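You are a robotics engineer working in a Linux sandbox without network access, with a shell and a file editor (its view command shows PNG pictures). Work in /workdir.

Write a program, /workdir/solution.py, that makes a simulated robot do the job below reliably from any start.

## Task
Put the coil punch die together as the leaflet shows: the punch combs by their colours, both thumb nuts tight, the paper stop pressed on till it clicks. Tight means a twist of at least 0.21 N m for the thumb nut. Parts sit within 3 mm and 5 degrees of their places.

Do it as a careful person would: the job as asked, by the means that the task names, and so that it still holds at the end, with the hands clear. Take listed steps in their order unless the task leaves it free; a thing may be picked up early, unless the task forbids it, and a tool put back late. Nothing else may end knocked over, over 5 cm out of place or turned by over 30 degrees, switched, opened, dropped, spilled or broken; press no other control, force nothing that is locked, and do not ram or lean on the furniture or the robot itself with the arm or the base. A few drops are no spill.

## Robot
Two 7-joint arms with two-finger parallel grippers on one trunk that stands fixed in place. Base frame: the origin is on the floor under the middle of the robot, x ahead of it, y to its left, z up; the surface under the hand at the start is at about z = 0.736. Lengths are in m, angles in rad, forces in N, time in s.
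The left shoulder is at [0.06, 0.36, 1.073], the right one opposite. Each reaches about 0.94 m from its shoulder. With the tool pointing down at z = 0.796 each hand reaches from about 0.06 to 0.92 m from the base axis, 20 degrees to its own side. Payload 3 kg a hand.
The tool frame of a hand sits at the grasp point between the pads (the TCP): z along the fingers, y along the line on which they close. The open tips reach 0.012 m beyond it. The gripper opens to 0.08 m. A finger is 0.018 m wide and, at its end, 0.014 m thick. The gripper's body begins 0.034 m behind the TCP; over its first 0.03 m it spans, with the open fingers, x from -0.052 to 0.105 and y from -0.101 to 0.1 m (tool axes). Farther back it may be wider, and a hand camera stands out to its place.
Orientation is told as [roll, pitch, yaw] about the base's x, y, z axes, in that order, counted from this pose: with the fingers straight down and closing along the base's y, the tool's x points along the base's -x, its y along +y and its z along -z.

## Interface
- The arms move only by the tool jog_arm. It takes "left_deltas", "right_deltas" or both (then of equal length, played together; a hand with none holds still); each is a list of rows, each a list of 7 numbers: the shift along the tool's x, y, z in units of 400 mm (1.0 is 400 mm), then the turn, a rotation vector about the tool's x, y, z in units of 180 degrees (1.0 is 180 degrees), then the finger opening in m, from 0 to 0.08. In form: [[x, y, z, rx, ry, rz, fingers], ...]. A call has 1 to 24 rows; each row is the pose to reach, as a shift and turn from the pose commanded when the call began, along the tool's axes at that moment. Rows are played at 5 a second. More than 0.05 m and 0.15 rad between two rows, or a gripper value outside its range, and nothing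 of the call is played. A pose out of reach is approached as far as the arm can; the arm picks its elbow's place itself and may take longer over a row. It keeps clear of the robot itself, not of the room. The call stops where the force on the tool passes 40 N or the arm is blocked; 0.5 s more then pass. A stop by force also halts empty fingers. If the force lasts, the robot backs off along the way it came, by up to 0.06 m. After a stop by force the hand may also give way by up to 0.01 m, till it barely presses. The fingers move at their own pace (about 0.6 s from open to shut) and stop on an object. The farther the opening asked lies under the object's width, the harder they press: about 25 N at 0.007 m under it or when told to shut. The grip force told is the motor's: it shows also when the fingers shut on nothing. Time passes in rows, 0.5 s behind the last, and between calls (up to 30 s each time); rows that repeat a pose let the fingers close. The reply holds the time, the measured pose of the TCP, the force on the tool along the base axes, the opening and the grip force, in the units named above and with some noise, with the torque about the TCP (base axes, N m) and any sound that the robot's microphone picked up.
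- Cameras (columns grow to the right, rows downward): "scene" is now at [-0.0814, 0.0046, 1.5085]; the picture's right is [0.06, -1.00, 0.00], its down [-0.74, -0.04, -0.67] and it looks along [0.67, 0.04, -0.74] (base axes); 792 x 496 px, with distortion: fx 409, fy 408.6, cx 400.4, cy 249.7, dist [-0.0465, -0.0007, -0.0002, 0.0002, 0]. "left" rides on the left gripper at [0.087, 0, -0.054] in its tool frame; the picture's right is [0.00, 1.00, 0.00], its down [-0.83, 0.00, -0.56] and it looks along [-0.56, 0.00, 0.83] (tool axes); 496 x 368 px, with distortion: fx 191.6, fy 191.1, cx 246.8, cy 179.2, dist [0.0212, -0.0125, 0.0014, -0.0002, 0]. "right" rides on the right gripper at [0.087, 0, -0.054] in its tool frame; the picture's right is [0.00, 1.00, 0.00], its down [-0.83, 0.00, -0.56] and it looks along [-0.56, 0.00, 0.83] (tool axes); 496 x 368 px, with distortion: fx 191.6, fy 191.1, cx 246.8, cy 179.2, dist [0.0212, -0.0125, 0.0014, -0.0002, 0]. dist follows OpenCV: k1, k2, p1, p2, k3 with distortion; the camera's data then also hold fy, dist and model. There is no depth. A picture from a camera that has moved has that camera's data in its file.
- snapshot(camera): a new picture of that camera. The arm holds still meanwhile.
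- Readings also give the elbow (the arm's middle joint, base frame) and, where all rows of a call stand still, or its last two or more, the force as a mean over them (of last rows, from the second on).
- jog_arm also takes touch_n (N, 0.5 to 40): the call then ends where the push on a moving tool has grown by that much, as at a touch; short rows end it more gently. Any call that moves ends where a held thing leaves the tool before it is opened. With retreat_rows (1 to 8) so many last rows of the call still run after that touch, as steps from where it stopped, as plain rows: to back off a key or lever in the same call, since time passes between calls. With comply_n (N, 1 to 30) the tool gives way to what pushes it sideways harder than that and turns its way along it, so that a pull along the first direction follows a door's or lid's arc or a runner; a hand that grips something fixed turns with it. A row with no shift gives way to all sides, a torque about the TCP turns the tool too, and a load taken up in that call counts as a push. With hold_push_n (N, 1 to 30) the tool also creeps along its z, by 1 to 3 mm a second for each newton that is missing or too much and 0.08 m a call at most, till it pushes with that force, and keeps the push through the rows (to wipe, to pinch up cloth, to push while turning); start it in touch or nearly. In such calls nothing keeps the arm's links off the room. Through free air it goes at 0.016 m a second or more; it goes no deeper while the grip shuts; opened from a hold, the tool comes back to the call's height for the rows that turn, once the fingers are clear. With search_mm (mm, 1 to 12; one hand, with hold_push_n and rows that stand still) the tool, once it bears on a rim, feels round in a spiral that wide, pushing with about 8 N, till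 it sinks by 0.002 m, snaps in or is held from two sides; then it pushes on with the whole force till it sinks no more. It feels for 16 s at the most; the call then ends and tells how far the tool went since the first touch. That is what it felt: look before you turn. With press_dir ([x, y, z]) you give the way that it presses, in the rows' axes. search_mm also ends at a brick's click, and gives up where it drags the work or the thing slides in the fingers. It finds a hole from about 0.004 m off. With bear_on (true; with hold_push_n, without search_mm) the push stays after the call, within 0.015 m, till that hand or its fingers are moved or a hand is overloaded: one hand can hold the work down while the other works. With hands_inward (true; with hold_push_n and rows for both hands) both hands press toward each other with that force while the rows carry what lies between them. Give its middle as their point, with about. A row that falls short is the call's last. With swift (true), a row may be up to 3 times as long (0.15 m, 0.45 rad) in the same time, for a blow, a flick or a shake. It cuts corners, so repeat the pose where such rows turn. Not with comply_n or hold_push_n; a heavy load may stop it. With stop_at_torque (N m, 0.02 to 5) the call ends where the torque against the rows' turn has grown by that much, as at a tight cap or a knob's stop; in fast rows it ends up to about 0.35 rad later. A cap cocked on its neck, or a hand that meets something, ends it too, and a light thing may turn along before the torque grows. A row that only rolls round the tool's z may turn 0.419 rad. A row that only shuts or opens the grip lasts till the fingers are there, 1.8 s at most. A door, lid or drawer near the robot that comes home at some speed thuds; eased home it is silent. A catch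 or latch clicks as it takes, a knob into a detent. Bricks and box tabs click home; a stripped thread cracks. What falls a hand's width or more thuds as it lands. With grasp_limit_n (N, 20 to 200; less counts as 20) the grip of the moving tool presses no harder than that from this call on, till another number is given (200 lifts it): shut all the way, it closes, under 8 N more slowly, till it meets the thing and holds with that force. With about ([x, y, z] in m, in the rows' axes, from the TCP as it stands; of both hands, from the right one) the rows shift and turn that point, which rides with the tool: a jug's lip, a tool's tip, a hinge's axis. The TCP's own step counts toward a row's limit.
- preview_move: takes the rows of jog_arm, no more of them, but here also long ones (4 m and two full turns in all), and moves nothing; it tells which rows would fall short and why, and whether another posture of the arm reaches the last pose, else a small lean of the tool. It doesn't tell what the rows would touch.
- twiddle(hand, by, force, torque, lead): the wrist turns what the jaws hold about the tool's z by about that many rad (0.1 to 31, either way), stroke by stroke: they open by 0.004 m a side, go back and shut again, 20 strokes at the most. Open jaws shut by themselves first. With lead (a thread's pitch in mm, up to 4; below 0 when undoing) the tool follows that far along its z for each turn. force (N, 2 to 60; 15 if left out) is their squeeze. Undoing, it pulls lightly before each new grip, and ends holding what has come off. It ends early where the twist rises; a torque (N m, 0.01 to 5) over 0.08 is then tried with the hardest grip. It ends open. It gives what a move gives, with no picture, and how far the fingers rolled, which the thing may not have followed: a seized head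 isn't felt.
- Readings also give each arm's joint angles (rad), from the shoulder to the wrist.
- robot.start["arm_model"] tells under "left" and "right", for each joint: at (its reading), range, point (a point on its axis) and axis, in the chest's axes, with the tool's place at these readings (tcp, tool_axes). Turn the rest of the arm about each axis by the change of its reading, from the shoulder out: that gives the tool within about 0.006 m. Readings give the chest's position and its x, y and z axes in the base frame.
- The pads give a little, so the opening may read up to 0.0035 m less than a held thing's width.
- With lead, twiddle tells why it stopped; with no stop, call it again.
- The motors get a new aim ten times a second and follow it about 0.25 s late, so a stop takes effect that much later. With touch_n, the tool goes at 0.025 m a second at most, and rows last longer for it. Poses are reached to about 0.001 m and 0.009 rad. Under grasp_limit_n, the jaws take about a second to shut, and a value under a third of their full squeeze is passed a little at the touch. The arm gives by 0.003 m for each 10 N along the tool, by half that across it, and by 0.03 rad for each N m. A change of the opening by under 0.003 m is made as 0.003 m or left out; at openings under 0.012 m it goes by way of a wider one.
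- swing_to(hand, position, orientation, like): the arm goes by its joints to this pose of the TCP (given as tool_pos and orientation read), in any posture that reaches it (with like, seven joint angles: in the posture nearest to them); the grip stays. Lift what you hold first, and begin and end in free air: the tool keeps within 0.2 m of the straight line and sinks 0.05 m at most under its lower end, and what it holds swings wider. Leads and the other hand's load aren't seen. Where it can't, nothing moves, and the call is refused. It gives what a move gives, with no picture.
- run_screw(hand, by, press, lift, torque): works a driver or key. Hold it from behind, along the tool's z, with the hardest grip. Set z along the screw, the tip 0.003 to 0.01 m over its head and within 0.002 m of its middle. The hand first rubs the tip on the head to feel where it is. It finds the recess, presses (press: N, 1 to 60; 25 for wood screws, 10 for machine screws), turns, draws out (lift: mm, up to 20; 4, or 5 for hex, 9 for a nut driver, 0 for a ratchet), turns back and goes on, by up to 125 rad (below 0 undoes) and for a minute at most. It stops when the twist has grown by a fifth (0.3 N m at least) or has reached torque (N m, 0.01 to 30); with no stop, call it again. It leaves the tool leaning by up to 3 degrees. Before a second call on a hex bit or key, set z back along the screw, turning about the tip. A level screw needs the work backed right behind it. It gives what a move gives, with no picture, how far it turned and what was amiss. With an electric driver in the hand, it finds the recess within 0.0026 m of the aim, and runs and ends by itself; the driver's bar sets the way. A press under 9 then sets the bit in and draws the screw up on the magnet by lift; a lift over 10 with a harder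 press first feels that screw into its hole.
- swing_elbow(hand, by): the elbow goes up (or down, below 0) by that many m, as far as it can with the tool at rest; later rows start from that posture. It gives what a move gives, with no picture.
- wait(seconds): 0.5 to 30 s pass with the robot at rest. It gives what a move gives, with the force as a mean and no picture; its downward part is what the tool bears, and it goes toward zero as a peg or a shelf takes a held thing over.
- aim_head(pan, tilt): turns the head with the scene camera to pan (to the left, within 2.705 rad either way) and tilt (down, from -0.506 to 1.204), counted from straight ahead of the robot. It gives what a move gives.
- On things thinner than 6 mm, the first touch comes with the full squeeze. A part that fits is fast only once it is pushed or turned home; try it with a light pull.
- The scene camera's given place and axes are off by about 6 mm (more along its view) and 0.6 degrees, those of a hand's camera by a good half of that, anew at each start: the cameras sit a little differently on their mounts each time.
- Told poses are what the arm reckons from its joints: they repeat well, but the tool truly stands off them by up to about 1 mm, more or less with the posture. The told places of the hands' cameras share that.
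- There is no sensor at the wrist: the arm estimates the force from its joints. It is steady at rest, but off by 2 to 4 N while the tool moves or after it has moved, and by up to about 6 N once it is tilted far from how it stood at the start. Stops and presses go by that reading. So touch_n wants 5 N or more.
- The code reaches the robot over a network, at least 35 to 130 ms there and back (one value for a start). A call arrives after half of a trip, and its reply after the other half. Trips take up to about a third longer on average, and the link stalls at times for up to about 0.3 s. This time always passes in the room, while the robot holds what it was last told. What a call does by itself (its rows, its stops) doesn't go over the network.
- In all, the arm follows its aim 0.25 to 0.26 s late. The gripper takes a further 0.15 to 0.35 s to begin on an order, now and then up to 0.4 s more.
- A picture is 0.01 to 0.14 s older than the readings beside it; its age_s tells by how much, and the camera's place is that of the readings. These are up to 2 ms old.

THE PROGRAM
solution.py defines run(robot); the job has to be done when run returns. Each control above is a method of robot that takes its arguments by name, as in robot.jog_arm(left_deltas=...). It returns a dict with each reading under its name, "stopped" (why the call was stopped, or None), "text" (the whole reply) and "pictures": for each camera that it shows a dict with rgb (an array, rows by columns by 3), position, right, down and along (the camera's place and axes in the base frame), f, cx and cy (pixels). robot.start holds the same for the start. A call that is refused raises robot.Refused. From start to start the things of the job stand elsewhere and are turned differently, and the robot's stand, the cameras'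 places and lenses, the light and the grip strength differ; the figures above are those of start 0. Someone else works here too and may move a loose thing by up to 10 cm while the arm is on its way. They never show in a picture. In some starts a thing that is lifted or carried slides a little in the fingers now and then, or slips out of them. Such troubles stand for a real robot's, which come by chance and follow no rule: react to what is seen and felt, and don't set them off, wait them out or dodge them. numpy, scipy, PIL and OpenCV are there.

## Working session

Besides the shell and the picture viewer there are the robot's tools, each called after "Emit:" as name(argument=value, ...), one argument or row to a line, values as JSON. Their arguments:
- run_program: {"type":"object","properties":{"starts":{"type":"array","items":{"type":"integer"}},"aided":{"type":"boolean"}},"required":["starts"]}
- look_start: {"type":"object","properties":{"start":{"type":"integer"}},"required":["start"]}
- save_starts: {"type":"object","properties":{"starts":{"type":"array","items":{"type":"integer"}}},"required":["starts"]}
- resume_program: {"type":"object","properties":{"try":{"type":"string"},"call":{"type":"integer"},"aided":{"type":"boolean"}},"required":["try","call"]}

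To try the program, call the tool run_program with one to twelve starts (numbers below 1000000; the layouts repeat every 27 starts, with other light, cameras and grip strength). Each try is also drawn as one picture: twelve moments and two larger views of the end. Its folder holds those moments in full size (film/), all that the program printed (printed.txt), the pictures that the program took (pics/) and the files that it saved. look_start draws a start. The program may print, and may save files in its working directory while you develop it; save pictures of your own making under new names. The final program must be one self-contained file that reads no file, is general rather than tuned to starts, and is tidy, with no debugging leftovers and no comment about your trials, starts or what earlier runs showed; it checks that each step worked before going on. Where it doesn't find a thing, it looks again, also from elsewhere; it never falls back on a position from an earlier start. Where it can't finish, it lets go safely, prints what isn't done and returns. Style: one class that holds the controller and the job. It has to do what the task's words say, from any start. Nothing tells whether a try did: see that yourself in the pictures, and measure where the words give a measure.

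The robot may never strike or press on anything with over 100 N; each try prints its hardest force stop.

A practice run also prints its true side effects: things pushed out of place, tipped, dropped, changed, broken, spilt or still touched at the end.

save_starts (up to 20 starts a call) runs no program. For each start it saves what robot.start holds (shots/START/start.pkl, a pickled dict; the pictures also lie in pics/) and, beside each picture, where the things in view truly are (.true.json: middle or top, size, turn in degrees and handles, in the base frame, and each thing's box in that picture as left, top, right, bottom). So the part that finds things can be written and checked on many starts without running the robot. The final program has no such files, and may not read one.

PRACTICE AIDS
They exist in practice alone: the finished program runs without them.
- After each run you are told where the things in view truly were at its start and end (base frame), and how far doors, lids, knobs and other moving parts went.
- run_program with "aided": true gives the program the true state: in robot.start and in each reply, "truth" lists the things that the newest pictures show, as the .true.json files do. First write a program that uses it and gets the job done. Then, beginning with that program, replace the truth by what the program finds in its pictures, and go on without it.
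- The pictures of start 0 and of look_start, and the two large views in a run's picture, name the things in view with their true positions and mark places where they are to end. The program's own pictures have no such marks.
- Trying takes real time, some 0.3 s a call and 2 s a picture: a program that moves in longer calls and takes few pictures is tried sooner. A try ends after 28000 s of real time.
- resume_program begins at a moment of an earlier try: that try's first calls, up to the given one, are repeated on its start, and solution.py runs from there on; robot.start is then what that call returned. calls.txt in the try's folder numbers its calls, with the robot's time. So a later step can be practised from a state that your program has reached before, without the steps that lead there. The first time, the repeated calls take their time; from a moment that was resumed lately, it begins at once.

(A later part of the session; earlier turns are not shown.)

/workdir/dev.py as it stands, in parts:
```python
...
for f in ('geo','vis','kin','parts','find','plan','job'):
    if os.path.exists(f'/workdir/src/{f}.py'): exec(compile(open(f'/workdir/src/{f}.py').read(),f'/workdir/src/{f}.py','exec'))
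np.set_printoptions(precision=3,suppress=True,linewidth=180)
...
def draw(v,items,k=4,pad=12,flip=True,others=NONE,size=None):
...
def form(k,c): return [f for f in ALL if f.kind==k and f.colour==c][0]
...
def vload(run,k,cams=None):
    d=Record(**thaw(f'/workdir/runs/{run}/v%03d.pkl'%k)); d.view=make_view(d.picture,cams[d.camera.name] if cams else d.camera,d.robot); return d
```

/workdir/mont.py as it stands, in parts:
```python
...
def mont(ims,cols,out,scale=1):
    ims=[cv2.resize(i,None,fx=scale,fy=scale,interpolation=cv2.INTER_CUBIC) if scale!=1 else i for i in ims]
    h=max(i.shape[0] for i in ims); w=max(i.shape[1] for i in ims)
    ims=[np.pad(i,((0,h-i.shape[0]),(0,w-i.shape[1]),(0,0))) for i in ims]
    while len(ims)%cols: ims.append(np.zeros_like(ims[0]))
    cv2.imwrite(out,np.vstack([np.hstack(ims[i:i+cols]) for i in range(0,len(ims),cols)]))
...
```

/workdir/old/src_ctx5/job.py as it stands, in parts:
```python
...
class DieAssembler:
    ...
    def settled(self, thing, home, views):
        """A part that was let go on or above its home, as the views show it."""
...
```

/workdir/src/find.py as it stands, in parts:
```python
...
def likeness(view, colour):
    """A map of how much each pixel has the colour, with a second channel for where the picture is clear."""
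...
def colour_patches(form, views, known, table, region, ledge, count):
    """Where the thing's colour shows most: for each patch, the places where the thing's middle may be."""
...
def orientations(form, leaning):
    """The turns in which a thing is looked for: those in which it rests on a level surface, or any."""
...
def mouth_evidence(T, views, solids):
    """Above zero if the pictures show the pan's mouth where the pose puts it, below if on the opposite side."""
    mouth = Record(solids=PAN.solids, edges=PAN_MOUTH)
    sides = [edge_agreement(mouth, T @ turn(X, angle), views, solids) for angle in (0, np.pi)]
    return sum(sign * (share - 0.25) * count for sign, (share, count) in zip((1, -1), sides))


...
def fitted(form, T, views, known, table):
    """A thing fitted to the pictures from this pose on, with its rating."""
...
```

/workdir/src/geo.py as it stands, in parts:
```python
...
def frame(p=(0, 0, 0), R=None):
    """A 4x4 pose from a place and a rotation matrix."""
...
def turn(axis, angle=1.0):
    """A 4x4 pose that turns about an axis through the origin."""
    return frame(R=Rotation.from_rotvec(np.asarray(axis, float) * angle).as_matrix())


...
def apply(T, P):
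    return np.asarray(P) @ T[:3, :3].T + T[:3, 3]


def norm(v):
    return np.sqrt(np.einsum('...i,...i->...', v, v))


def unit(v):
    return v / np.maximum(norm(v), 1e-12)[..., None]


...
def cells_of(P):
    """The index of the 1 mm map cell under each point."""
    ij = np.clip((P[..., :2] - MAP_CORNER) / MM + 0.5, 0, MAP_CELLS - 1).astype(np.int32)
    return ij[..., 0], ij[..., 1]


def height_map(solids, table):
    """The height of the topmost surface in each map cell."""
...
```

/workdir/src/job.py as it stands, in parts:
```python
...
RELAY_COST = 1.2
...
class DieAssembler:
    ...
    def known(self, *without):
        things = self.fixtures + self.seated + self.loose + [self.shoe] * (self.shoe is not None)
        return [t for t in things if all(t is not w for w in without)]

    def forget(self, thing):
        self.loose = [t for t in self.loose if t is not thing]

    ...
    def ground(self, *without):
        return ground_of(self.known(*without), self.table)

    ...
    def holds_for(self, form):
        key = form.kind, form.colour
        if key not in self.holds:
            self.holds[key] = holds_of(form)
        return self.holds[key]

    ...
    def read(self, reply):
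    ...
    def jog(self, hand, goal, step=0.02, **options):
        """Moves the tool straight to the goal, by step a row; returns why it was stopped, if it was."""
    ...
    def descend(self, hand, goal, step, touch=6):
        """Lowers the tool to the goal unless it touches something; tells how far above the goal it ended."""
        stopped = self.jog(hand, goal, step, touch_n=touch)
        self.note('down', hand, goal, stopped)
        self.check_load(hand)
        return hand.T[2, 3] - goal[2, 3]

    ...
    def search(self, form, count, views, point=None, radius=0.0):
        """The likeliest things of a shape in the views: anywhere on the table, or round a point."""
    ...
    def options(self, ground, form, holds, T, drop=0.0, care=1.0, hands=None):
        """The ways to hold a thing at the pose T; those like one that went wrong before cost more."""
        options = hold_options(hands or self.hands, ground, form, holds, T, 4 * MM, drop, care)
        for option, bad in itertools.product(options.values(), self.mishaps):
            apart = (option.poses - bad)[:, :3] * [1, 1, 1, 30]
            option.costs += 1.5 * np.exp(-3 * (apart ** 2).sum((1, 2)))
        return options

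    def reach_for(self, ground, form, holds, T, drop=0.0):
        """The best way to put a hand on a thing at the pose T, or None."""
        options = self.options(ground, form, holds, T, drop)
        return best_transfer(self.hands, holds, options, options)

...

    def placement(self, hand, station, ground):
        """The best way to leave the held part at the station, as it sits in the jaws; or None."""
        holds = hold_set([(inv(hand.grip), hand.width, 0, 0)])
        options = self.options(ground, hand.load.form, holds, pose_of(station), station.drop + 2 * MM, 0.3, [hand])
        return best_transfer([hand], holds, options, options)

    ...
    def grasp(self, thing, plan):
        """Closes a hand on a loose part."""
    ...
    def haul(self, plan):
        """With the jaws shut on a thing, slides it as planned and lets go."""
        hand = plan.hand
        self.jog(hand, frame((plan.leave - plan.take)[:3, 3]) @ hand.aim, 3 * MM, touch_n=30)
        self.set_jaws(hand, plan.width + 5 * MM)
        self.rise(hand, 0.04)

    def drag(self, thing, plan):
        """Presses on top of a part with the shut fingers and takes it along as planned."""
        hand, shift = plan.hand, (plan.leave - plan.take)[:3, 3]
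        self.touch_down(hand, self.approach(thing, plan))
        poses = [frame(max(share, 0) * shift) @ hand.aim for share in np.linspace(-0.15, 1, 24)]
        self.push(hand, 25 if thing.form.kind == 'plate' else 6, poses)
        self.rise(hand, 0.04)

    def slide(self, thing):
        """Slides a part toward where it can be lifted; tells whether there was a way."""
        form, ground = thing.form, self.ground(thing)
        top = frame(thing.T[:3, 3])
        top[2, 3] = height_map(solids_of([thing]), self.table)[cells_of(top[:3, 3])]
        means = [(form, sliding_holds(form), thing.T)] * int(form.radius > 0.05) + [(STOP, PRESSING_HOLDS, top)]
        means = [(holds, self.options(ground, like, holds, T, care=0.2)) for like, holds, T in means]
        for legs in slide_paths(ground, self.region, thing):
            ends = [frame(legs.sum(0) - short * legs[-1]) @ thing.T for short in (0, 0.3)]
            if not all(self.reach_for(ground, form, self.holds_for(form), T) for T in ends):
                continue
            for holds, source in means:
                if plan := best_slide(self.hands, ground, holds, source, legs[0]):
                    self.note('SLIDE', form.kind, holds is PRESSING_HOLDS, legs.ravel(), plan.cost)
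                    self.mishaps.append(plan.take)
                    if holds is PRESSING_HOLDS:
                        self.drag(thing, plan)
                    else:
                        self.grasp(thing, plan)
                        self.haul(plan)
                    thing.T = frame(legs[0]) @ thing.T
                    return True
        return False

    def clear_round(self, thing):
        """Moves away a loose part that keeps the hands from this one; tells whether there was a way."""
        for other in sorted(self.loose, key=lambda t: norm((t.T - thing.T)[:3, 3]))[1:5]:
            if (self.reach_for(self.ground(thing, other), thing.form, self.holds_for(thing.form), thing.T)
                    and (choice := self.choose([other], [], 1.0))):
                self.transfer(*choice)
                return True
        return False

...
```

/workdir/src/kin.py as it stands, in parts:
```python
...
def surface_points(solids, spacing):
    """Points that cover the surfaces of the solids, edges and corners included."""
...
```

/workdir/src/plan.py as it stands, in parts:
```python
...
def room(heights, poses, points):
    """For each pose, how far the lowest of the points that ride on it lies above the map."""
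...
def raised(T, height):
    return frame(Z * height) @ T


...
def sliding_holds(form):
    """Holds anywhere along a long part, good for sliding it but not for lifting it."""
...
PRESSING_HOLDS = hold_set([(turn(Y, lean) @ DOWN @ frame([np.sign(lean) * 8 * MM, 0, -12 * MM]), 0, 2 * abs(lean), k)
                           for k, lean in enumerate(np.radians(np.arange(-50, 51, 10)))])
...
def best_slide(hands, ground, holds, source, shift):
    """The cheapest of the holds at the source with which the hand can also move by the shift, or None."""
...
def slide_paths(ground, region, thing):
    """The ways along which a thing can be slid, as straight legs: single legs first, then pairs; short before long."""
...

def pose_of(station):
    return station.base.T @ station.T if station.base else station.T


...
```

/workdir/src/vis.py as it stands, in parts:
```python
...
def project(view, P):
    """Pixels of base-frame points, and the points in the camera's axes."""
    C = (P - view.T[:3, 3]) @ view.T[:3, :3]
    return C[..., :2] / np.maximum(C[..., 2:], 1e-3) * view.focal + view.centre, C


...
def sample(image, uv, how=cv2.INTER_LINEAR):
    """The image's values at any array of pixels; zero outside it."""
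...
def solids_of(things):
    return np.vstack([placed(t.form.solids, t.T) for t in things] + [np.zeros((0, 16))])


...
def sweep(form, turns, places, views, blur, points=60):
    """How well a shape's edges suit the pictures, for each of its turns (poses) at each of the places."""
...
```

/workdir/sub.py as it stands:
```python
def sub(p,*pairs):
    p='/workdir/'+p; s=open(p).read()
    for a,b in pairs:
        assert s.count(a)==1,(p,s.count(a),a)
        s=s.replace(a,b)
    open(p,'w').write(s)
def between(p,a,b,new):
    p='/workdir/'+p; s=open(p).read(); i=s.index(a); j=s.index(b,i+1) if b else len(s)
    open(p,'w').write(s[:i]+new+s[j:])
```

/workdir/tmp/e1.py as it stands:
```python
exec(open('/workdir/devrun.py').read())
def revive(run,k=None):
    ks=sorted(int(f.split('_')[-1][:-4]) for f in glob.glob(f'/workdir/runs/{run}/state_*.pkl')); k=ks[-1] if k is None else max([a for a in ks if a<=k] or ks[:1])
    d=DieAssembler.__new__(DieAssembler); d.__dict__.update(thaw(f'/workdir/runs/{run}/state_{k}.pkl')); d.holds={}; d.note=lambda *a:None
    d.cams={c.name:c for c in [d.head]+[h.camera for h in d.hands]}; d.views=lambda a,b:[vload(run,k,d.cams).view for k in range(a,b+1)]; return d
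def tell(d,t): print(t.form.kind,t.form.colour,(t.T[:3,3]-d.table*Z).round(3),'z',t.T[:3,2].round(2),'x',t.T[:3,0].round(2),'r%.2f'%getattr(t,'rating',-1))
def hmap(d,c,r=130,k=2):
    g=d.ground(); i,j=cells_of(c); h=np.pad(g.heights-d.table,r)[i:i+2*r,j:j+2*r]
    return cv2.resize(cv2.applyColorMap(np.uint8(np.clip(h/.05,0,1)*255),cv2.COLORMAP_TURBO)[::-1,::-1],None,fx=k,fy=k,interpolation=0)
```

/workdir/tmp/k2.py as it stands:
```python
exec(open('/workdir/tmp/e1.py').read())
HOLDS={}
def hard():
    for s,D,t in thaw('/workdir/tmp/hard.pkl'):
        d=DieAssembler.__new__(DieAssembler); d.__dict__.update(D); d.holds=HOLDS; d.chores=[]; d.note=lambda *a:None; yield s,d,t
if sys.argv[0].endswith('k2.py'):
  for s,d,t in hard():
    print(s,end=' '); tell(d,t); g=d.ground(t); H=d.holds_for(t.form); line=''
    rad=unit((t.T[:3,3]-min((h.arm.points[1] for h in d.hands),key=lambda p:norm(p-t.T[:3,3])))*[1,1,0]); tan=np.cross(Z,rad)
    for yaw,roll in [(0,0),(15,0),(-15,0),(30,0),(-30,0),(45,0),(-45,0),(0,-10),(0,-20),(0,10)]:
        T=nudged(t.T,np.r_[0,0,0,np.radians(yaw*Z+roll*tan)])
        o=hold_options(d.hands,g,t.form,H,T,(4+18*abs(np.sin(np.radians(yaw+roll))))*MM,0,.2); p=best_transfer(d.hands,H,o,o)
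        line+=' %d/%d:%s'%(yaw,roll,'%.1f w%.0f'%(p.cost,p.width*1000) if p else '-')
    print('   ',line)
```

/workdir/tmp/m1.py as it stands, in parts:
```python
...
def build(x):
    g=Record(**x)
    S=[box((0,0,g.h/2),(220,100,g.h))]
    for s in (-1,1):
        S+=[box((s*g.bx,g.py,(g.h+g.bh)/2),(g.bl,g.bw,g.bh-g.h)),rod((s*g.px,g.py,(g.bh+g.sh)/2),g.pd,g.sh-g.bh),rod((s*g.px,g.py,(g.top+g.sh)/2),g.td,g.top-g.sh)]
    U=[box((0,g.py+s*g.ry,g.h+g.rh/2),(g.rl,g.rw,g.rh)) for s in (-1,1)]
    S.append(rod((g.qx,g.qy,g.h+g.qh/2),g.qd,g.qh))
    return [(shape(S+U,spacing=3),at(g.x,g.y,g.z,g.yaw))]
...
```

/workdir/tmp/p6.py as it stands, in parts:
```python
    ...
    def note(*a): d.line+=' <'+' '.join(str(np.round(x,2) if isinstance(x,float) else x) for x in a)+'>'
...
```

View /workdir/tmp/m.png

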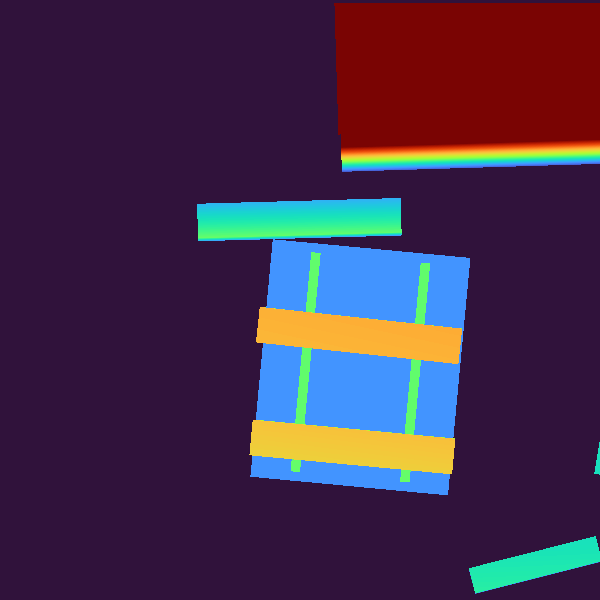

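```bash
cd /workdir && export OMP_NUM_THREADS=1 && cat > tmp/k3.py <<'E'
exec(open('/workdir/tmp/k2.py').read())
for s,d,t in hard():
    if t.form.kind not in('plate',): continue
    g=d.ground(t); print(d.region)
    P=list(slide_paths(g,d.region,t)); print(np.array([p.sum(0)[:2] for p in P if len(p)==2 and p.sum(0)[0]<-.01]).T)
    flat=frame([*t.T[:2,3],d.table+.006])@turn(Z,np.arctan2(t.T[1,0],t.T[0,0]))
    for T in (t.T,flat):
        print([(x,(lambda a:a and round(a.cost,1))(d.reach_for(g,t.form,d.holds_for(t.form),frame([-x,.14,0])@T))) for x in(.06,.09,.11,.13,.15,.17)])
E
python tmp/k3.py; ./lg 023_start6 | tail -20 | cut -c1-200
```

```text
[[ 1.095  0.745]
 [ 0.61   0.745]
 [ 0.605  0.735]
 [ 0.495 -0.42 ]
 [ 0.495 -0.455]
 [ 0.5   -0.46 ]
 [ 1.095 -0.515]]
[[-0.039 -0.035 -0.083 -0.051 -0.072 -0.118 -0.084 -0.093 -0.153 -0.119 -0.135 -0.154 -0.175 -0.094]
 [ 0.149  0.181  0.173  0.207  0.241  0.192  0.213  0.275  0.211  0.232  0.166  0.251  0.165  0.315]]
[(0.06, None), (0.09, None), (0.11, None), (0.13, None), (0.15, np.float64(2.2)), (0.17, np.float64(2.1))]
[(0.06, None), (0.09, np.float64(0.8)), (0.11, np.float64(0.8)), (0.13, np.float64(0.8)), (0.15, np.float64(0.7)), (0.17, np.float64(0.7))]
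 140 247 61 [0.941 0.361 0.776] [2.7 -3.9 24.3]
 143 250 62 truth [0.934, 0.363, 0.755] -89.0
 143 250 62 ring lean 0.0
 151 264 62 truth [0.7, -0.319, 0.762] -78.0
 155 275 62 down [-0.2 -0.4 6.] F4 w0.0 STOP
 155 275 62 [0.7 -0.32 0.777] [-3.1 -1.3 4.1]
 156 280 62 [0.672 -0.32 0.777] [2. 0.2 4.6]
 159 283 62 truth [0.67, -0.319, 0.762] -79.0
 159 283 62 comb lean 9.999999999999975
 163 288 62 truth [0.758, -0.288, 0.767] 73.0
 166 295 62 down [-0.6 -0.3 6.3] F-1 w0.0 STOP
 166 295 62 [0.75 -0.292 0.788] [-1. -0.5 -1.2]
 167 300 62 [0.75 -0.319 0.789] [-0.1 1.8 4.4]
 170 303 62 truth [0.758, -0.315, 0.767] 74.0
 170 303 63 pan lean nan
 178 317 63 truth [0.588, 0.077, 0.758] 104.0
 181 322 63 down [0.2 0.1 6.4] F2 w0.0 STOP
 181 322 63 [0.588 0.076 0.779] [-0.2 0.8 1.6]
 182 328 63 [0.59 0.115 0.779] [-0.7 -2.4 5.7]
 185 331 63 truth [0.59, 0.117, 0.758] 104.0
```

```bash
cd /workdir && export OMP_NUM_THREADS=1 && cat > tmp/ed.py <<'E'
import sys; sys.path.insert(0,'/workdir')
from sub import *
sub('src/plan.py',('''def pose_of(station):''','''def settled(ground, form, T):
    """The pose in which a thing comes to lie that is left at the pose T: flat, if only the table is under it."""
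    up = max((*T[:3, :3].T, *-T[:3, :3].T), key=lambda axis: axis[2])
    flat = frame(T[:3, 3], Rotation.align_vectors([Z], [up])[0].as_matrix() @ T[:3, :3])
    flat = raised(flat, ground.table - apply(flat, form.hull)[:, 2].min())
    return flat if room(ground.heights, flat[None], surface_points(form.solids[:1], 5 * MM))[0] > -MM else T


def pose_of(station):'''))
between('src/job.py','    def slide(self','    def clear_round','''    def slide(self, thing):
        """Slides a part toward where it can be lifted; tells whether there was a way."""
        plan = self.plan_slide(thing)
        if plan is None:
            return False
        self.note('SLIDE', thing.form.kind, plan.width, (plan.leave - plan.take)[:3, 3], plan.cost)
        self.mishaps.append(plan.take)
        if plan.width:
            self.grasp(thing, plan)
            self.haul(plan)
        else:
            self.drag(thing, plan)
        thing.T = frame((plan.leave - plan.take)[:3, 3]) @ thing.T
        return True

''')
sub('src/job.py',('''    def placement(self''','''    def plan_slide(self, thing):
        """The first leg of the cheapest way to slide a part to where it can be lifted, or None."""
        form, ground, top, best = thing.form, self.ground(thing), frame(thing.T[:3, 3]), None
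        top[2, 3] = height_map(solids_of([thing]), self.table)[cells_of(top[:3, 3])]
        means = [(form, sliding_holds(form), thing.T)] * int(form.radius > 0.05) + [(STOP, PRESSING_HOLDS, top)]
        means = [(holds, self.options(ground, like, holds, T, care=0.2)) for like, holds, T in means]
        for legs in slide_paths(ground, self.region, thing):
            effort = 25 * norm(legs).sum() + RELAY_COST * len(legs)
            if best and effort + 2 > best.cost:
                break
            ends = [frame(legs.sum(0) - short * unit(legs[-1])) @ thing.T for short in (0, 5 * MM)]
            lifts = [self.reach_for(ground, form, self.holds_for(form), settled(ground, form, T)) for T in ends]
            for holds, source in means * all(lifts):
                if plan := best_slide(self.hands, ground, holds, source, legs[0]):
                    plan.cost += effort + max(lift.cost for lift in lifts) + 1.5 * (len(means) > 1 and not plan.width)
                    best = min([plan, best or plan], key=lambda p: p.cost)
        return best

    def placement(self'''))
E
python tmp/ed.py && (timeout 550 python tmp/p6.py 0 2 6 17 11 3 4 > tmp/o0 2>&1 & timeout 550 python tmp/p6.py 1 2 6 17 11 3 4 > tmp/o1 2>&1; wait; cat tmp/o0 tmp/o1)
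```

```text
holds 5.1s [921, 959, 959, 1411, 10760, 10778, 10790, 1237, 854, 3284, 1428]
2 14+88s  coL>seat 2.5/2.5 w24 coR>spot 3.4/8.1 w45 coL>seat 3.2/3.2 w24 coR>spot 4.1/8.9 w43 coL>seat 3.3/3.3 w24 coR>spot 4.7/9.7 w22 coR>seat 3.6/3.6 w24 <SLIDE comb 0 [0.006 0.04  0.   ] 9.01> coL>spot 4.0/9.2 w41 coL>seat 3.7/3.7 w24
17 13+41s  <SLIDE plate 0 [-0.008 -0.013  0.   ] 3.82> coR>seat 2.9/2.9 w24 coR>spot 3.3/7.8 w43 coL>seat 3.0/3.0 w24
3 14+54s  <SLIDE plate 0.04 [ 0.013 -0.007  0.   ] 3.81> coR>spot 3.0/7.3 w24 coL>seat 2.8/2.8 w24 <SLIDE plate 0 [-0.003  0.04   0.   ] 5.23> stR>spot 1.4/3.4 w20
holds 5.0s [921, 959, 959, 1411, 10760, 10778, 10790, 1237, 854, 3284, 1428]
6 33+125s  TOW [-0.103 -0.038] coR>seat 2.7/2.7 w24 coR>spot 3.4/7.7 w43 coR>seat 2.8/2.8 w24 <SLIDE comb 0 [ 0.037 -0.016  0.   ] 3.69> coR>slot 2.3/4.1 w16 <SLIDE plate 0 [-0.004  0.13   0.   ] 12.04> <SLIDE plate 0 [-0.079  0.043  0.   ] 7.57> <SLIDE plate 0 [-0.013 -0.008  0.   ] 3.97> <SLIDE plate 0 [-0.013 -0.008  0.   ] 4.28> <SLIDE plate 0 [-0.007 -0.013  0.   ] 4.12> <SLIDE plate 0 [-0.015 -0.     0.   ] 4.43> plL>seat 3.2/3.2 w36 [['paper stop']: the part is ]
11 13+37s  <SLIDE ring 0 [-0.022  0.012  0.   ] 3.74> coR>spot 1.5/6.2 w24 coL>seat 3.1/3.1 w24
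4 14+38s  plL>seat 3.5/3.5 w36 coR>seat 3.7/3.7 w24 <SLIDE plate 0.04 [-0.012  0.022  0.   ] 4.01>
```

```bash
cd /workdir && export OMP_NUM_THREADS=1 && cat > tmp/ed.py <<'E'
import sys; sys.path.insert(0,'/workdir')
from sub import *
sub('src/job.py',("""        thing.T = frame((plan.leave - plan.take)[:3, 3]) @ thing.T
""","""        thing.T = settled(self.ground(thing), thing.form, frame((plan.leave - plan.take)[:3, 3]) @ thing.T)
"""))
E
python tmp/ed.py
cat > build.py <<'E'
# builds the self-contained program -> final.py
import re
s=''.join(open(f'/workdir/src/{f}.py').read() for f in('geo','vis','kin','parts','find','plan','job'))
s=''.join(l for l in s.splitlines(True) if not l.strip().startswith('self.note('))
s=s.replace("        stopped = self.jog(hand, goal, step, touch_n=touch)\n","        self.jog(hand, goal, step, touch_n=touch)\n")
open('/workdir/final.py','w').write(s); compile(s,'final.py','exec')
print(len(s.splitlines()),'lines; long:',[k+1 for k,l in enumerate(s.splitlines()) if len(l)>120])
E
python build.py
cat > tmp/q1.py <<'E'
exec(open('/workdir/tmp/e1.py').read())
for r in('022_start28','022_start35'):
    d=revive(r,200); V=d.views(20,22); t=[t for t in d.loose if t.form is PAN][0]; tell(d,t); d.forget(t)
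    for u in d.search(PAN,1,V,t.T[:3,3],.1)+[fitted(PAN,t.T,V,d.known(),d.table)]: tell(d,u); print(mouth_evidence(u.T,V,solids_of(d.known())))
E
python tmp/q1.py; cat solution.py; du -sh runs states; df -h /workdir | tail -1
```

```text
2166 lines; long: [446, 463, 635, 656, 704, 775, 917, 1105, 1114, 1117, 1687, 1786]
pan orange [0.554 0.136 0.008] z [-0.11  0.01 -0.99] x [ 0.11  0.99 -0.  ] r0.68
pan orange [0.554 0.135 0.009] z [ 0.1  -0.01  1.  ] x [0.11 0.99 0.  ] r0.61
87.34949480442717
pan orange [0.554 0.136 0.008] z [ 0.1  -0.01  0.99] x [0.11 0.99 0.  ] r0.59
61.92115227801794
pan orange [0.517 0.066 0.009] z [ 0.11 -0.01 -0.99] x [0.2  0.98 0.01] r0.72
pan orange [0.518 0.066 0.01 ] z [ 0.01 -0.    1.  ] x [0.19 0.98 0.  ] r0.76
162.39451174498882
pan orange [0.518 0.066 0.009] z [-0.11  0.01  0.99] x [0.2  0.98 0.01] r0.53
22.62239016066054
exec(open('/workdir/devrun.py').read())
def run(robot):
    Dev(robot).assemble()
1.9G	runs
71M	states
/dev/vda        252G  3.5G   78G   5% /
```

Emit:
run_program(
  starts=[29,33,63,38,44,55],
  aided=true,
)

```text
start 29: the program ran to its end; ended at 2232 s after 1163 calls; force stops 0; side effects: none; picture: runs/024_start29/film.png
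truly, at the start (base frame, m): die shoe middle [0.74, 0.168, 0.794], turned -124.0 degrees; chip pan middle [0.576, 0.197, 0.746], turned 109.0 degrees; die plate middle [0.618, 0.435, 0.764], turned -83.0 degrees; guide plate middle [0.696, 0.449, 0.765], turned -81.0 degrees; top bar middle [0.777, 0.454, 0.765], turned -83.0 degrees; punch comb middle [0.861, 0.009, 0.755], turned -38.0 degrees; punch comb middle [0.803, -0.077, 0.755], turned 28.0 degrees; punch comb middle [0.821, -0.196, 0.755], turned -177.0 degrees; punch comb middle [0.693, -0.071, 0.755], turned 93.0 degrees; punch comb middle [0.87, -0.078, 0.755], turned 117.0 degrees; spacer ring middle [0.748, -0.022, 0.76], turned -83.0 degrees; pillar sleeve middle [0.687, 0.033, 0.748], turned 12.0 degrees; spacer ring middle [0.75, -0.131, 0.75], turned -77.0 degrees; pillar sleeve middle [0.572, 0.057, 0.748], turned 163.0 degrees; thumb nut middle [0.684, -0.172, 0.756], turned -120.0 degrees; thumb nut middle [0.744, -0.229, 0.756], turned 166.0 degrees
truly, at the end (base frame, m): die shoe middle [0.74, 0.168, 0.794], turned -124.0 degrees; chip pan middle [0.75, 0.162, 0.762], turned 56.0 degrees; die plate middle [0.75, 0.161, 0.778], turned -124.0 degrees; guide plate middle [0.75, 0.162, 0.795], turned -124.0 degrees; top bar middle [0.75, 0.161, 0.828], turned -124.0 degrees; thumb nut middle [0.565, 0.019, 0.746], turned 164.0 degrees; thumb nut middle [0.702, 0.091, 0.843], turned -167.0 degrees; paper stop middle [0.595, -0.098, 0.748], turned -45.0 degrees; binding disc middle [0.613, 0.733, 0.763], turned -83.0 degrees; binding disc middle [0.607, 0.778, 0.763], turned -83.0 degrees
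Not done: thumb nut, paper stop

start 33: the program ran to its end; ended at 135 s after 98 calls; force stops 0; side effects: none; picture: runs/024_start33/film.png
truly, at the start (base frame, m): die shoe middle [0.779, -0.048, 0.805], turned -9.0 degrees; chip pan middle [0.588, 0.077, 0.758], turned 104.0 degrees; die plate middle [0.706, 0.26, 0.776], turned -95.0 degrees; guide plate middle [0.817, 0.254, 0.777], turned -96.0 degrees; top bar middle [0.933, 0.314, 0.76], turned -88.0 degrees; punch comb middle [0.868, -0.183, 0.769], turned 135.0 degrees; punch comb middle [0.833, -0.322, 0.767], turned 177.0 degrees; punch comb middle [0.833, -0.388, 0.767], turned -67.0 degrees; punch comb middle [0.875, -0.373, 0.77], turned 51.0 degrees; punch comb middle [0.758, -0.288, 0.767], turned 73.0 degrees; spacer ring middle [0.736, -0.213, 0.772], turned -95.0 degrees; pillar sleeve middle [0.659, -0.455, 0.76], turned -6.0 degrees; spacer ring middle [0.7, -0.319, 0.762], turned -78.0 degrees; pillar sleeve middle [0.635, -0.206, 0.769], turned 27.0 degrees; thumb nut middle [0.682, -0.252, 0.768], turned -96.0 degrees; thumb nut middle [0.754, -0.396, 0.768], turned -137.0 degrees
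truly, at the end (base frame, m): die shoe middle [0.779, -0.048, 0.805], turned -9.0 degrees; chip pan middle [0.588, 0.077, 0.758], turned 104.0 degrees; die plate middle [0.706, 0.26, 0.776], turned -95.0 degrees; guide plate middle [0.817, 0.254, 0.777], turned -96.0 degrees; top bar middle [0.933, 0.314, 0.76], turned -88.0 degrees; punch comb middle [0.868, -0.183, 0.769], turned 135.0 degrees; punch comb middle [0.833, -0.322, 0.767], turned 177.0 degrees; punch comb middle [0.833, -0.388, 0.767], turned -67.0 degrees; punch comb middle [0.875, -0.373, 0.77], turned 51.0 degrees; punch comb middle [0.758, -0.288, 0.767], turned 73.0 degrees; spacer ring middle [0.736, -0.213, 0.772], turned -95.0 degrees; pillar sleeve middle [0.659, -0.455, 0.76], turned -6.0 degrees; spacer ring middle [0.7, -0.319, 0.762], turned -78.0 degrees; pillar sleeve middle [0.635, -0.206, 0.769], turned 27.0 degrees; thumb nut middle [0.682, -0.252, 0.768], turned -96.0 degrees; thumb nut middle [0.754, -0.396, 0.768], turned -137.0 degrees
Cannot go on: the die shoe is not to be seen
Not done: chip pan, die plate, spacer ring, spacer ring, guide plate, blue comb, yellow comb, red comb, yellow comb, blue comb, sleeve, sleeve, top bar, thumb nut, thumb nut, paper stop

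start 63: the program ran to its end; ended at 1615 s after 831 calls; force stops 0; side effects: none; picture: runs/024_start63/film.png
truly, at the start (base frame, m): die shoe middle [0.688, 0.107, 0.788], turned -92.0 degrees; chip pan middle [0.849, 0.225, 0.74], turned 85.0 degrees; die plate middle [0.633, 0.376, 0.758], turned -97.0 degrees; guide plate middle [0.785, 0.12, 0.737], turned -94.0 degrees; top bar middle [0.751, 0.396, 0.759], turned -93.0 degrees; punch comb middle [0.813, -0.097, 0.752], turned -120.0 degrees; punch comb middle [0.688, -0.225, 0.749], turned 107.0 degrees; punch comb middle [0.663, -0.349, 0.739], turned -100.0 degrees; punch comb middle [0.793, -0.265, 0.753], turned -49.0 degrees; punch comb middle [0.703, -0.123, 0.749], turned 22.0 degrees; spacer ring middle [0.592, -0.118, 0.744], turned -81.0 degrees; pillar sleeve middle [0.484, -0.309, 0.742], turned 52.0 degrees; spacer ring middle [0.623, -0.173, 0.744], turned -67.0 degrees; pillar sleeve middle [0.514, -0.047, 0.742], turned -121.0 degrees; thumb nut middle [0.65, -0.252, 0.75], turned 106.0 degrees; thumb nut middle [0.655, -0.322, 0.75], turned 69.0 degrees
truly, at the end (base frame, m): die shoe middle [0.688, 0.107, 0.788], turned -92.0 degrees; chip pan middle [0.7, 0.106, 0.756], turned 88.0 degrees; die plate middle [0.7, 0.107, 0.772], turned -92.0 degrees; guide plate middle [0.7, 0.106, 0.789], turned -92.0 degrees; top bar middle [0.7, 0.107, 0.822], turned -92.0 degrees; punch comb middle [0.698, 0.057, 0.795], turned -92.0 degrees; punch comb middle [0.701, 0.131, 0.794], turned -93.0 degrees; punch comb middle [0.7, 0.107, 0.793], turned -93.0 degrees; punch comb middle [0.699, 0.082, 0.794], turned -93.0 degrees; punch comb middle [0.702, 0.156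, 0.795], turned 87.0 degrees; spacer ring middle [0.704, 0.191, 0.78], turned -41.0 degrees; pillar sleeve middle [0.697, 0.021, 0.806], turned 81.0 degrees; pillar sleeve middle [0.704, 0.191, 0.806], turned 27.0 degrees; thumb nut middle [0.704, 0.191, 0.837], turned 109.0 degrees; thumb nut middle [0.696, 0.021, 0.837], turned 69.0 degrees; paper stop middle [0.66, 0.18, 0.767], turned 163.0 degrees
The die is put together.

start 38: the program ran to its end; ended at 1693 s after 851 calls; force stops 0; side effects: none; picture: runs/024_start38/film.png
truly, at the start (base frame, m): die shoe middle [0.658, 0.111, 0.787], turned -86.0 degrees; chip pan middle [0.516, 0.169, 0.74], turned 80.0 degrees; die plate middle [0.5, 0.401, 0.758], turned -85.0 degrees; guide plate middle [0.579, 0.408, 0.759], turned -85.0 degrees; top bar middle [0.652, 0.419, 0.759], turned -81.0 degrees; punch comb middle [0.751, 0.031, 0.751], turned -148.0 degrees; punch comb middle [0.784, -0.136, 0.752], turned 140.0 degrees; punch comb middle [0.671, -0.222, 0.749], turned 72.0 degrees; punch comb middle [0.689, -0.165, 0.767], turned 144.0 degrees; punch comb middle [0.795, -0.088, 0.751], turned -5.0 degrees; spacer ring middle [0.532, -0.07, 0.751], turned -84.0 degrees; pillar sleeve middle [0.826, -0.205, 0.741], turned -175.0 degrees; spacer ring middle [0.673, -0.067, 0.744], turned -68.0 degrees; pillar sleeve middle [0.414, 0.095, 0.741], turned -20.0 degrees; thumb nut middle [0.67, -0.118, 0.75], turned -90.0 degrees; thumb nut middle [0.567, -0.147, 0.75], turned -68.0 degrees
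truly, at the end (base frame, m): die shoe middle [0.658, 0.111, 0.787], turned -86.0 degrees; chip pan middle [0.67, 0.112, 0.756], turned 94.0 degrees; die plate middle [0.67, 0.112, 0.772], turned -86.0 degrees; guide plate middle [0.67, 0.112, 0.789], turned -86.0 degrees; top bar middle [0.67, 0.112, 0.821], turned -86.0 degrees; punch comb middle [0.667, 0.161, 0.794], turned 94.0 degrees; punch comb middle [0.672, 0.087, 0.793], turned 94.0 degrees; punch comb middle [0.67, 0.112, 0.792], turned 94.0 degrees; punch comb middle [0.668, 0.137, 0.793], turned 94.0 degrees; punch comb middle [0.673, 0.062, 0.794], turned 94.0 degrees; pillar sleeve middle [0.676, 0.027, 0.805], turned -142.0 degrees; spacer ring middle [0.665, 0.197, 0.78], turned 21.0 degrees; pillar sleeve middle [0.664, 0.197, 0.805], turned 8.0 degrees; thumb nut middle [0.664, 0.197, 0.836], turned -7.0 degrees; thumb nut middle [0.675, 0.027, 0.836], turned -125.0 degrees; paper stop middle [0.622, 0.181, 0.767], turned -146.0 degrees
The die is put together.

start 44: the program ran to its end; ended at 1571 s after 759 calls; force stops 0; side effects: none; picture: runs/024_start44/film.png
truly, at the start (base frame, m): die shoe middle [0.671, 0.082, 0.797], turned -151.0 degrees; chip pan middle [0.491, -0.028, 0.749], turned 89.0 degrees; die plate middle [0.572, 0.336, 0.767], turned -90.0 degrees; guide plate middle [0.499, 0.28, 0.746], turned -91.0 degrees; top bar middle [0.732, 0.337, 0.768], turned -90.0 degrees; punch comb middle [0.788, -0.129, 0.761], turned -160.0 degrees; punch comb middle [0.701, -0.15, 0.758], turned -176.0 degrees; punch comb middle [0.689, -0.291, 0.758], turned -66.0 degrees; punch comb middle [0.731, -0.276, 0.777], turned -90.0 degrees; punch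 comb middle [0.805, -0.184, 0.761], turned -121.0 degrees; spacer ring middle [0.649, -0.154, 0.753], turned -96.0 degrees; pillar sleeve middle [0.598, -0.386, 0.751], turned 1.0 degrees; spacer ring middle [0.579, -0.139, 0.759], turned -116.0 degrees; pillar sleeve middle [0.832, -0.255, 0.751], turned 105.0 degrees; thumb nut middle [0.599, -0.197, 0.759], turned -112.0 degrees; thumb nut middle [0.612, -0.295, 0.759], turned 77.0 degrees
truly, at the end (base frame, m): die shoe middle [0.671, 0.082, 0.797], turned -151.0 degrees; chip pan middle [0.676, 0.072, 0.765], turned -151.0 degrees; die plate middle [0.677, 0.072, 0.781], turned -151.0 degrees; guide plate middle [0.677, 0.072, 0.798], turned -151.0 degrees; top bar middle [0.677, 0.072, 0.831], turned -152.0 degrees; punch comb middle [0.721, 0.095, 0.804], turned -151.0 degrees; punch comb middle [0.699, 0.084, 0.803], turned 29.0 degrees; punch comb middle [0.677, 0.072, 0.802], turned -152.0 degrees; punch comb middle [0.655, 0.06, 0.803], turned -151.0 degrees; punch comb middle [0.634, 0.048, 0.804], turned -151.0 degrees; spacer ring middle [0.752, 0.112, 0.789], turned -70.0 degrees; pillar sleeve middle [0.602, 0.031, 0.815], turned -167.0 degrees; spacer ring middle [0.602, 0.031, 0.789], turned -152.0 degrees; pillar sleeve middle [0.752, 0.113, 0.815], turned 96.0 degrees; thumb nut middle [0.751, 0.112, 0.846], turned -129.0 degrees; thumb nut middle [0.602, 0.031, 0.846], turned 91.0 degrees
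The die is put together.

start 55: the program ran to its end; ended at 1540 s after 805 calls; force stops 0; side effects: none; picture: runs/024_start55/film.png
truly, at the start (base frame, m): die shoe middle [0.724, 0.126, 0.787], turned 152.0 degrees; chip pan middle [0.555, 0.134, 0.739], turned -97.0 degrees; die plate middle [0.556, 0.395, 0.757], turned -83.0 degrees; guide plate middle [0.635, 0.405, 0.758], turned -83.0 degrees; top bar middle [0.715, 0.414, 0.758], turned -83.0 degrees; punch comb middle [0.733, -0.029, 0.748], turned 72.0 degrees; punch comb middle [0.816, -0.15, 0.748], turned 176.0 degrees; punch comb middle [0.75, -0.299, 0.753], turned 16.0 degrees; punch comb middle [0.784, -0.195, 0.767], turned -83.0 degrees; punch comb middle [0.772, -0.099, 0.768], turned -83.0 degrees; spacer ring middle [0.642, -0.069, 0.743], turned -84.0 degrees; pillar sleeve middle [0.823, -0.088, 0.741], turned 130.0 degrees; spacer ring middle [0.604, -0.13, 0.749], turned -95.0 degrees; pillar sleeve middle [0.539, -0.106, 0.741], turned -34.0 degrees; thumb nut middle [0.677, -0.238, 0.749], turned 175.0 degrees; thumb nut middle [0.703, -0.327, 0.739], turned -139.0 degrees
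truly, at the end (base frame, m): die shoe middle [0.724, 0.126, 0.787], turned 152.0 degrees; chip pan middle [0.718, 0.115, 0.755], turned -28.0 degrees; die plate middle [0.718, 0.116, 0.771], turned -28.0 degrees; guide plate middle [0.718, 0.115, 0.788], turned -28.0 degrees; top bar middle [0.717, 0.115, 0.821], turned -28.0 degrees; pillar sleeve middle [0.643, 0.156, 0.805], turned 56.0 degrees; thumb nut middle [0.643, 0.156, 0.836], turned -149.0 degrees; thumb nut middle [0.793, 0.076, 0.836], turned -117.0 degrees; paper stop middle [0.802, 0.119, 0.766], turned 30.0 degrees; binding disc middle [0.55, 0.692, 0.756], turned -83.0 degrees; binding disc middle [0.544, 0.738, 0.756], turned -83.0 degrees; binding disc middle [0.538, 0.784, 0.756], turned -83.0 degrees; binding disc middle [0.533, 0.829, 0.756], turned -83.0 degrees; binding disc middle [0.626, 0.725, 0.756], turned -83.0 degrees
The die is put together.
```

```bash
cd /workdir; ./sm 024 16; ./lg 024_start33 | cut -c1-160
```

```text
== 024_start29 plans 37
 97 186 57 SETBACK the part is not where it was
 380 612 95 SETBACK the part has slipped out of the jaws
 381 613 95 HUNT comb [0.598 -0.09 0.869]
 620 965 141 SLIDE comb 0 [-0.015 0.037 0.] 6.1156641577147175
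 666 1052 146 SETBACK the part has slipped out of the jaws
 667 1053 146 HUNT comb [0.832 0.029 0.847]
 712 1120 157 SETBACK the part cannot be put there as it is held
 900 1388 178 SETBACK the part has slipped out of the jaws
 901 1389 178 HUNT nut [0.694 -0.048 0.836]
1072 1906 318 SETBACK the part is not where it was
1077 1936 343 SETBACK the part is not where it was
1087 1977 369 SETBACK the part is not where it was
1095 2016 395 SETBACK the part is not where it was
1103 2054 421 SETBACK the part is not where it was
1108 2084 446 SETBACK the part is not where it was
1161 2228 524 SETBACK the part is not where it was
== 024_start33 plans 0
 98 135 5 END ['chip pan', 'die plate', 'spacer ring', 'spacer ring', 'guide plate', 'blue comb', 'yellow comb', 'red comb', 'yellow comb', 'blue comb', 'sleeve', 'sleeve
== 024_start38 plans 18
 204 353 82 SLIDE ring 0 [-0.022 0.012 0.] 4.331428736757484
 462 755 115 SETBACK the fingers met something
 851 1693 152 END []
== 024_start44 plans 17
 221 387 73 SLIDE plate 0 [-0.008 -0.013 0.] 3.819116796579214
 759 1571 119 END []
== 024_start55 plans 20
 747 1446 129 SETBACK the part is not where it was
 805 1540 132 END []
== 024_start63 plans 19
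 831 1615 131 END []
 6 8 1 found shoe green v1-1 [0.79 -0.08 -0.] 0.21
 32 42 2 shoe [-0.016 0.02 0.012] 0.2374826446733432
 37 49 3 found shoe green v8-8
 65 87 3 shoe [0. 0.016 0.004] 0.21241764778199954
 70 94 4 found shoe green v15-15 [0.788 -0.081 -0.] 0.20
 96 131 5 shoe [-0.02 0.02 0.016] 0.23789358328390872
 98 135 5 END ['chip pan', 'die plate', 'spacer ring', 'spacer ring', 'guide plate', 'blue comb', 'yellow comb', 'red comb', 'yellow comb', 'blue comb', 'sleeve
```

```bash
cd /workdir && export OMP_NUM_THREADS=1 && cat > tmp/q1.py <<'E'
exec(open('/workdir/tmp/e1.py').read())
ims=[]
for k in (1,2):
    v=vload('024_start33',k).view; im=pic(v); l=np.uint8(likeness(v,'green')[...,:1].repeat(3,2)*255)
    c=project(v,np.array([.779,-.048,.78]))[0].astype(int); s=np.s_[max(c[1]-90,0):c[1]+90,max(c[0]-130,0):c[0]+130]
    ims+=[cv2.resize(a[s],None,fx=2,fy=2) for a in(im,l)]
    hsv=cv2.cvtColor(v.rgb,cv2.COLOR_RGB2HSV); T=at(779,-48,749,-9)
    print(sample(hsv,project(v,apply(T,np.array([[0,-30,16],[-40,-30,16],[40,-30,16],[-86,0,36],[0,-120,0],[-170,0,0]])*MM))[0]))
mont(ims,2,'/workdir/tmp/m.png')
E
python tmp/q1.py
```

```text
[[145.506   0.404   0.772]
 [145.581   0.418   0.761]
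 [144.788   0.391   0.739]
 [154.896   0.315   0.575]
 [196.288   0.248   1.185]
 [195.227   0.236   1.14 ]]
[[140.598   0.318   0.774]
 [140.736   0.34    0.757]
 [138.926   0.304   0.781]
 [140.817   0.326   0.705]
 [204.973   0.187   1.096]
 [206.903   0.176   1.144]]
```

View /workdir/tmp/m.png

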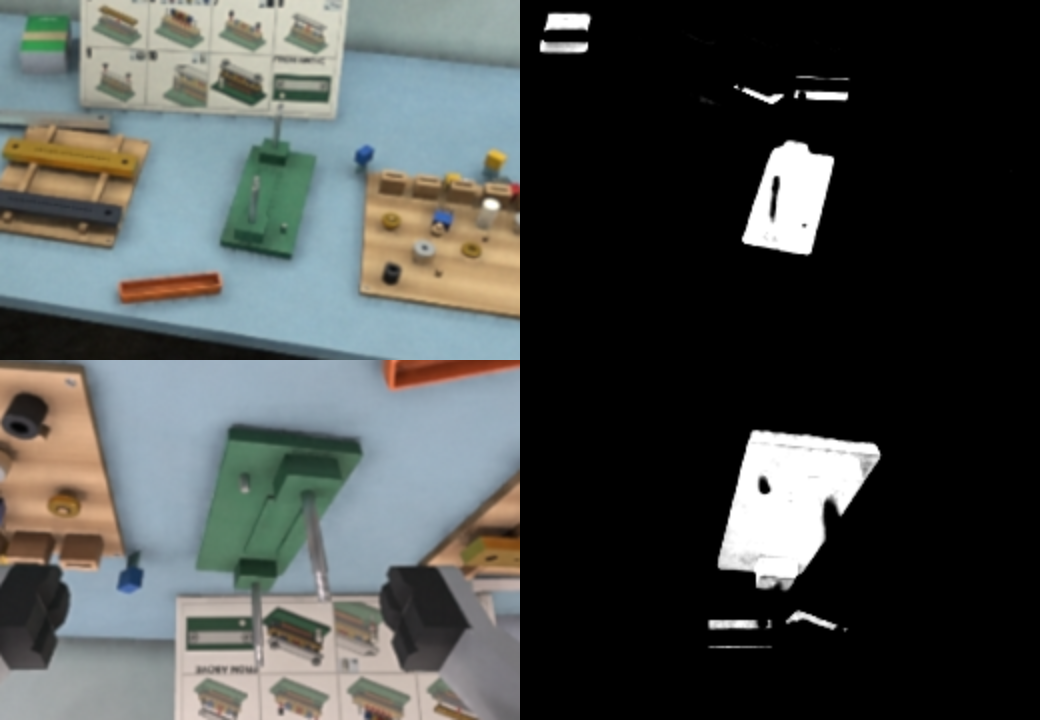

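```bash
cd /workdir && export OMP_NUM_THREADS=1 && cat > tmp/q1.py <<'E'
exec(open('/workdir/tmp/e1.py').read())
ims=[]
for k in (1,8,15):
    v=vload('024_start33',k).view; v.T=v.told
    P=next(colour_patches(SHOE,[v],[],TABLE_GUESS,WORKSPACE,.038,3)); turns=orientations(SHOE,False)@frame(-SHOE.solids[0,9:12]); print(len(P),len(turns),P[0],P.mean(0))
    S=sweep(SHOE,turns,P,[v],2,100)
    for _ in range(8):
        i,j=np.unravel_index(S.argmax(),S.shape); t=fitted(SHOE,frame(P[i])@turns[j],[v],[],TABLE_GUESS)
        print(i,P[i],round(np.degrees(np.arctan2(turns[j,1,0],turns[j,0,0]))),S[i,j].round(3),'->',t.T[:3,3],round(np.degrees(np.arctan2(t.T[1,0],t.T[0,0]))),round(t.rating,2))
        if _==0: ims.append(draw(v,[(SHOE,t.T)],size=400))
        alike = norm((turns[:, :3, :3] - turns[j, :3, :3]).reshape(-1, 9)) < min(0.02 / SHOE.radius, 0.55)
        S[np.ix_(norm(P - P[i]) < .015, alike)] = -1
mont(ims,3,'/workdir/tmp/m.png')
E
python tmp/q1.py
```

```text
364 130 [ 0.714 -0.058  0.745] [ 0.729 -0.056  0.745]
28 [ 0.78  -0.076  0.745] -165 0.287 -> [ 0.786 -0.079  0.736] -165 0.21
19 [ 0.762 -0.076  0.745] -165 0.247 -> [ 0.77  -0.076  0.736] -166 0.18
361 [ 0.666 -0.058  0.745] -54 0.22 -> [ 0.674 -0.062  0.736] -42 0.06
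258 [ 0.678 -0.064  0.745] 31 0.204 -> [ 0.682 -0.066  0.736] 27 0.09
236 [ 0.684 -0.082  0.745] 89 0.2 -> [ 0.679 -0.092  0.736] 80 0.09
12 [ 0.726 -0.058  0.745] -157 0.199 -> [ 0.732 -0.052  0.736] -160 0.09
274 [ 0.72  -0.1    0.745] -95 0.198 -> [ 0.716 -0.101  0.736] -98 0.14
186 [ 0.708 -0.088  0.745] 86 0.196 -> [ 0.698 -0.096  0.736] 76 0.12
417 130 [ 0.834 -0.076  0.745] [ 0.832 -0.068  0.745]
20 [ 0.774 -0.07   0.745] -165 0.298 -> [ 0.779 -0.068  0.736] -168 0.17
38 [ 0.756 -0.07   0.745] -165 0.268 -> [ 0.772 -0.068  0.736] -168 0.15
29 [ 0.792 -0.076  0.745] -165 0.259 -> [ 0.782 -0.074  0.736] -164 0.19
37 [ 0.786 -0.076  0.745] -157 0.202 -> [ 0.783 -0.074  0.736] -164 0.19
17 [ 0.81  -0.076  0.745] -162 0.202 -> [ 0.794 -0.076  0.736] -163 0.19
410 [ 0.774 -0.112  0.745] 167 0.2 -> [ 0.771 -0.115  0.736] 167 0.16
43 [ 0.756 -0.064  0.745] -157 0.18 -> [ 0.764 -0.068  0.736] -162 0.14
191 [ 0.756 -0.088  0.745] 178 0.178 -> [ 0.765 -0.087  0.736] 180 0.13
362 130 [ 0.714 -0.064  0.745] [ 0.729 -0.06   0.745]
51 [ 0.786 -0.082  0.745] -168 0.255 -> [ 0.788 -0.081  0.736] -167 0.2
61 [ 0.768 -0.076  0.745] -168 0.234 -> [ 0.763 -0.072  0.736] -171 0.17
31 [ 0.75  -0.076  0.745] -168 0.204 -> [ 0.759 -0.071  0.736] -171 0.16
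262 [ 0.678 -0.064  0.745] 28 0.203 -> [ 0.683 -0.067  0.736] 26 0.1
121 [ 0.696 -0.046  0.745] 131 0.193 -> [ 0.71  -0.046  0.736] 137 0.11
253 [ 0.714 -0.1    0.745] -98 0.192 -> [ 0.712 -0.097  0.735] -104 0.11
5 [ 0.714 -0.052  0.745] 131 0.192 -> [ 0.711 -0.046  0.736] 137 0.12
199 [ 0.69  -0.088  0.745] 86 0.192 -> [ 0.679 -0.092  0.736] 77 0.07
```

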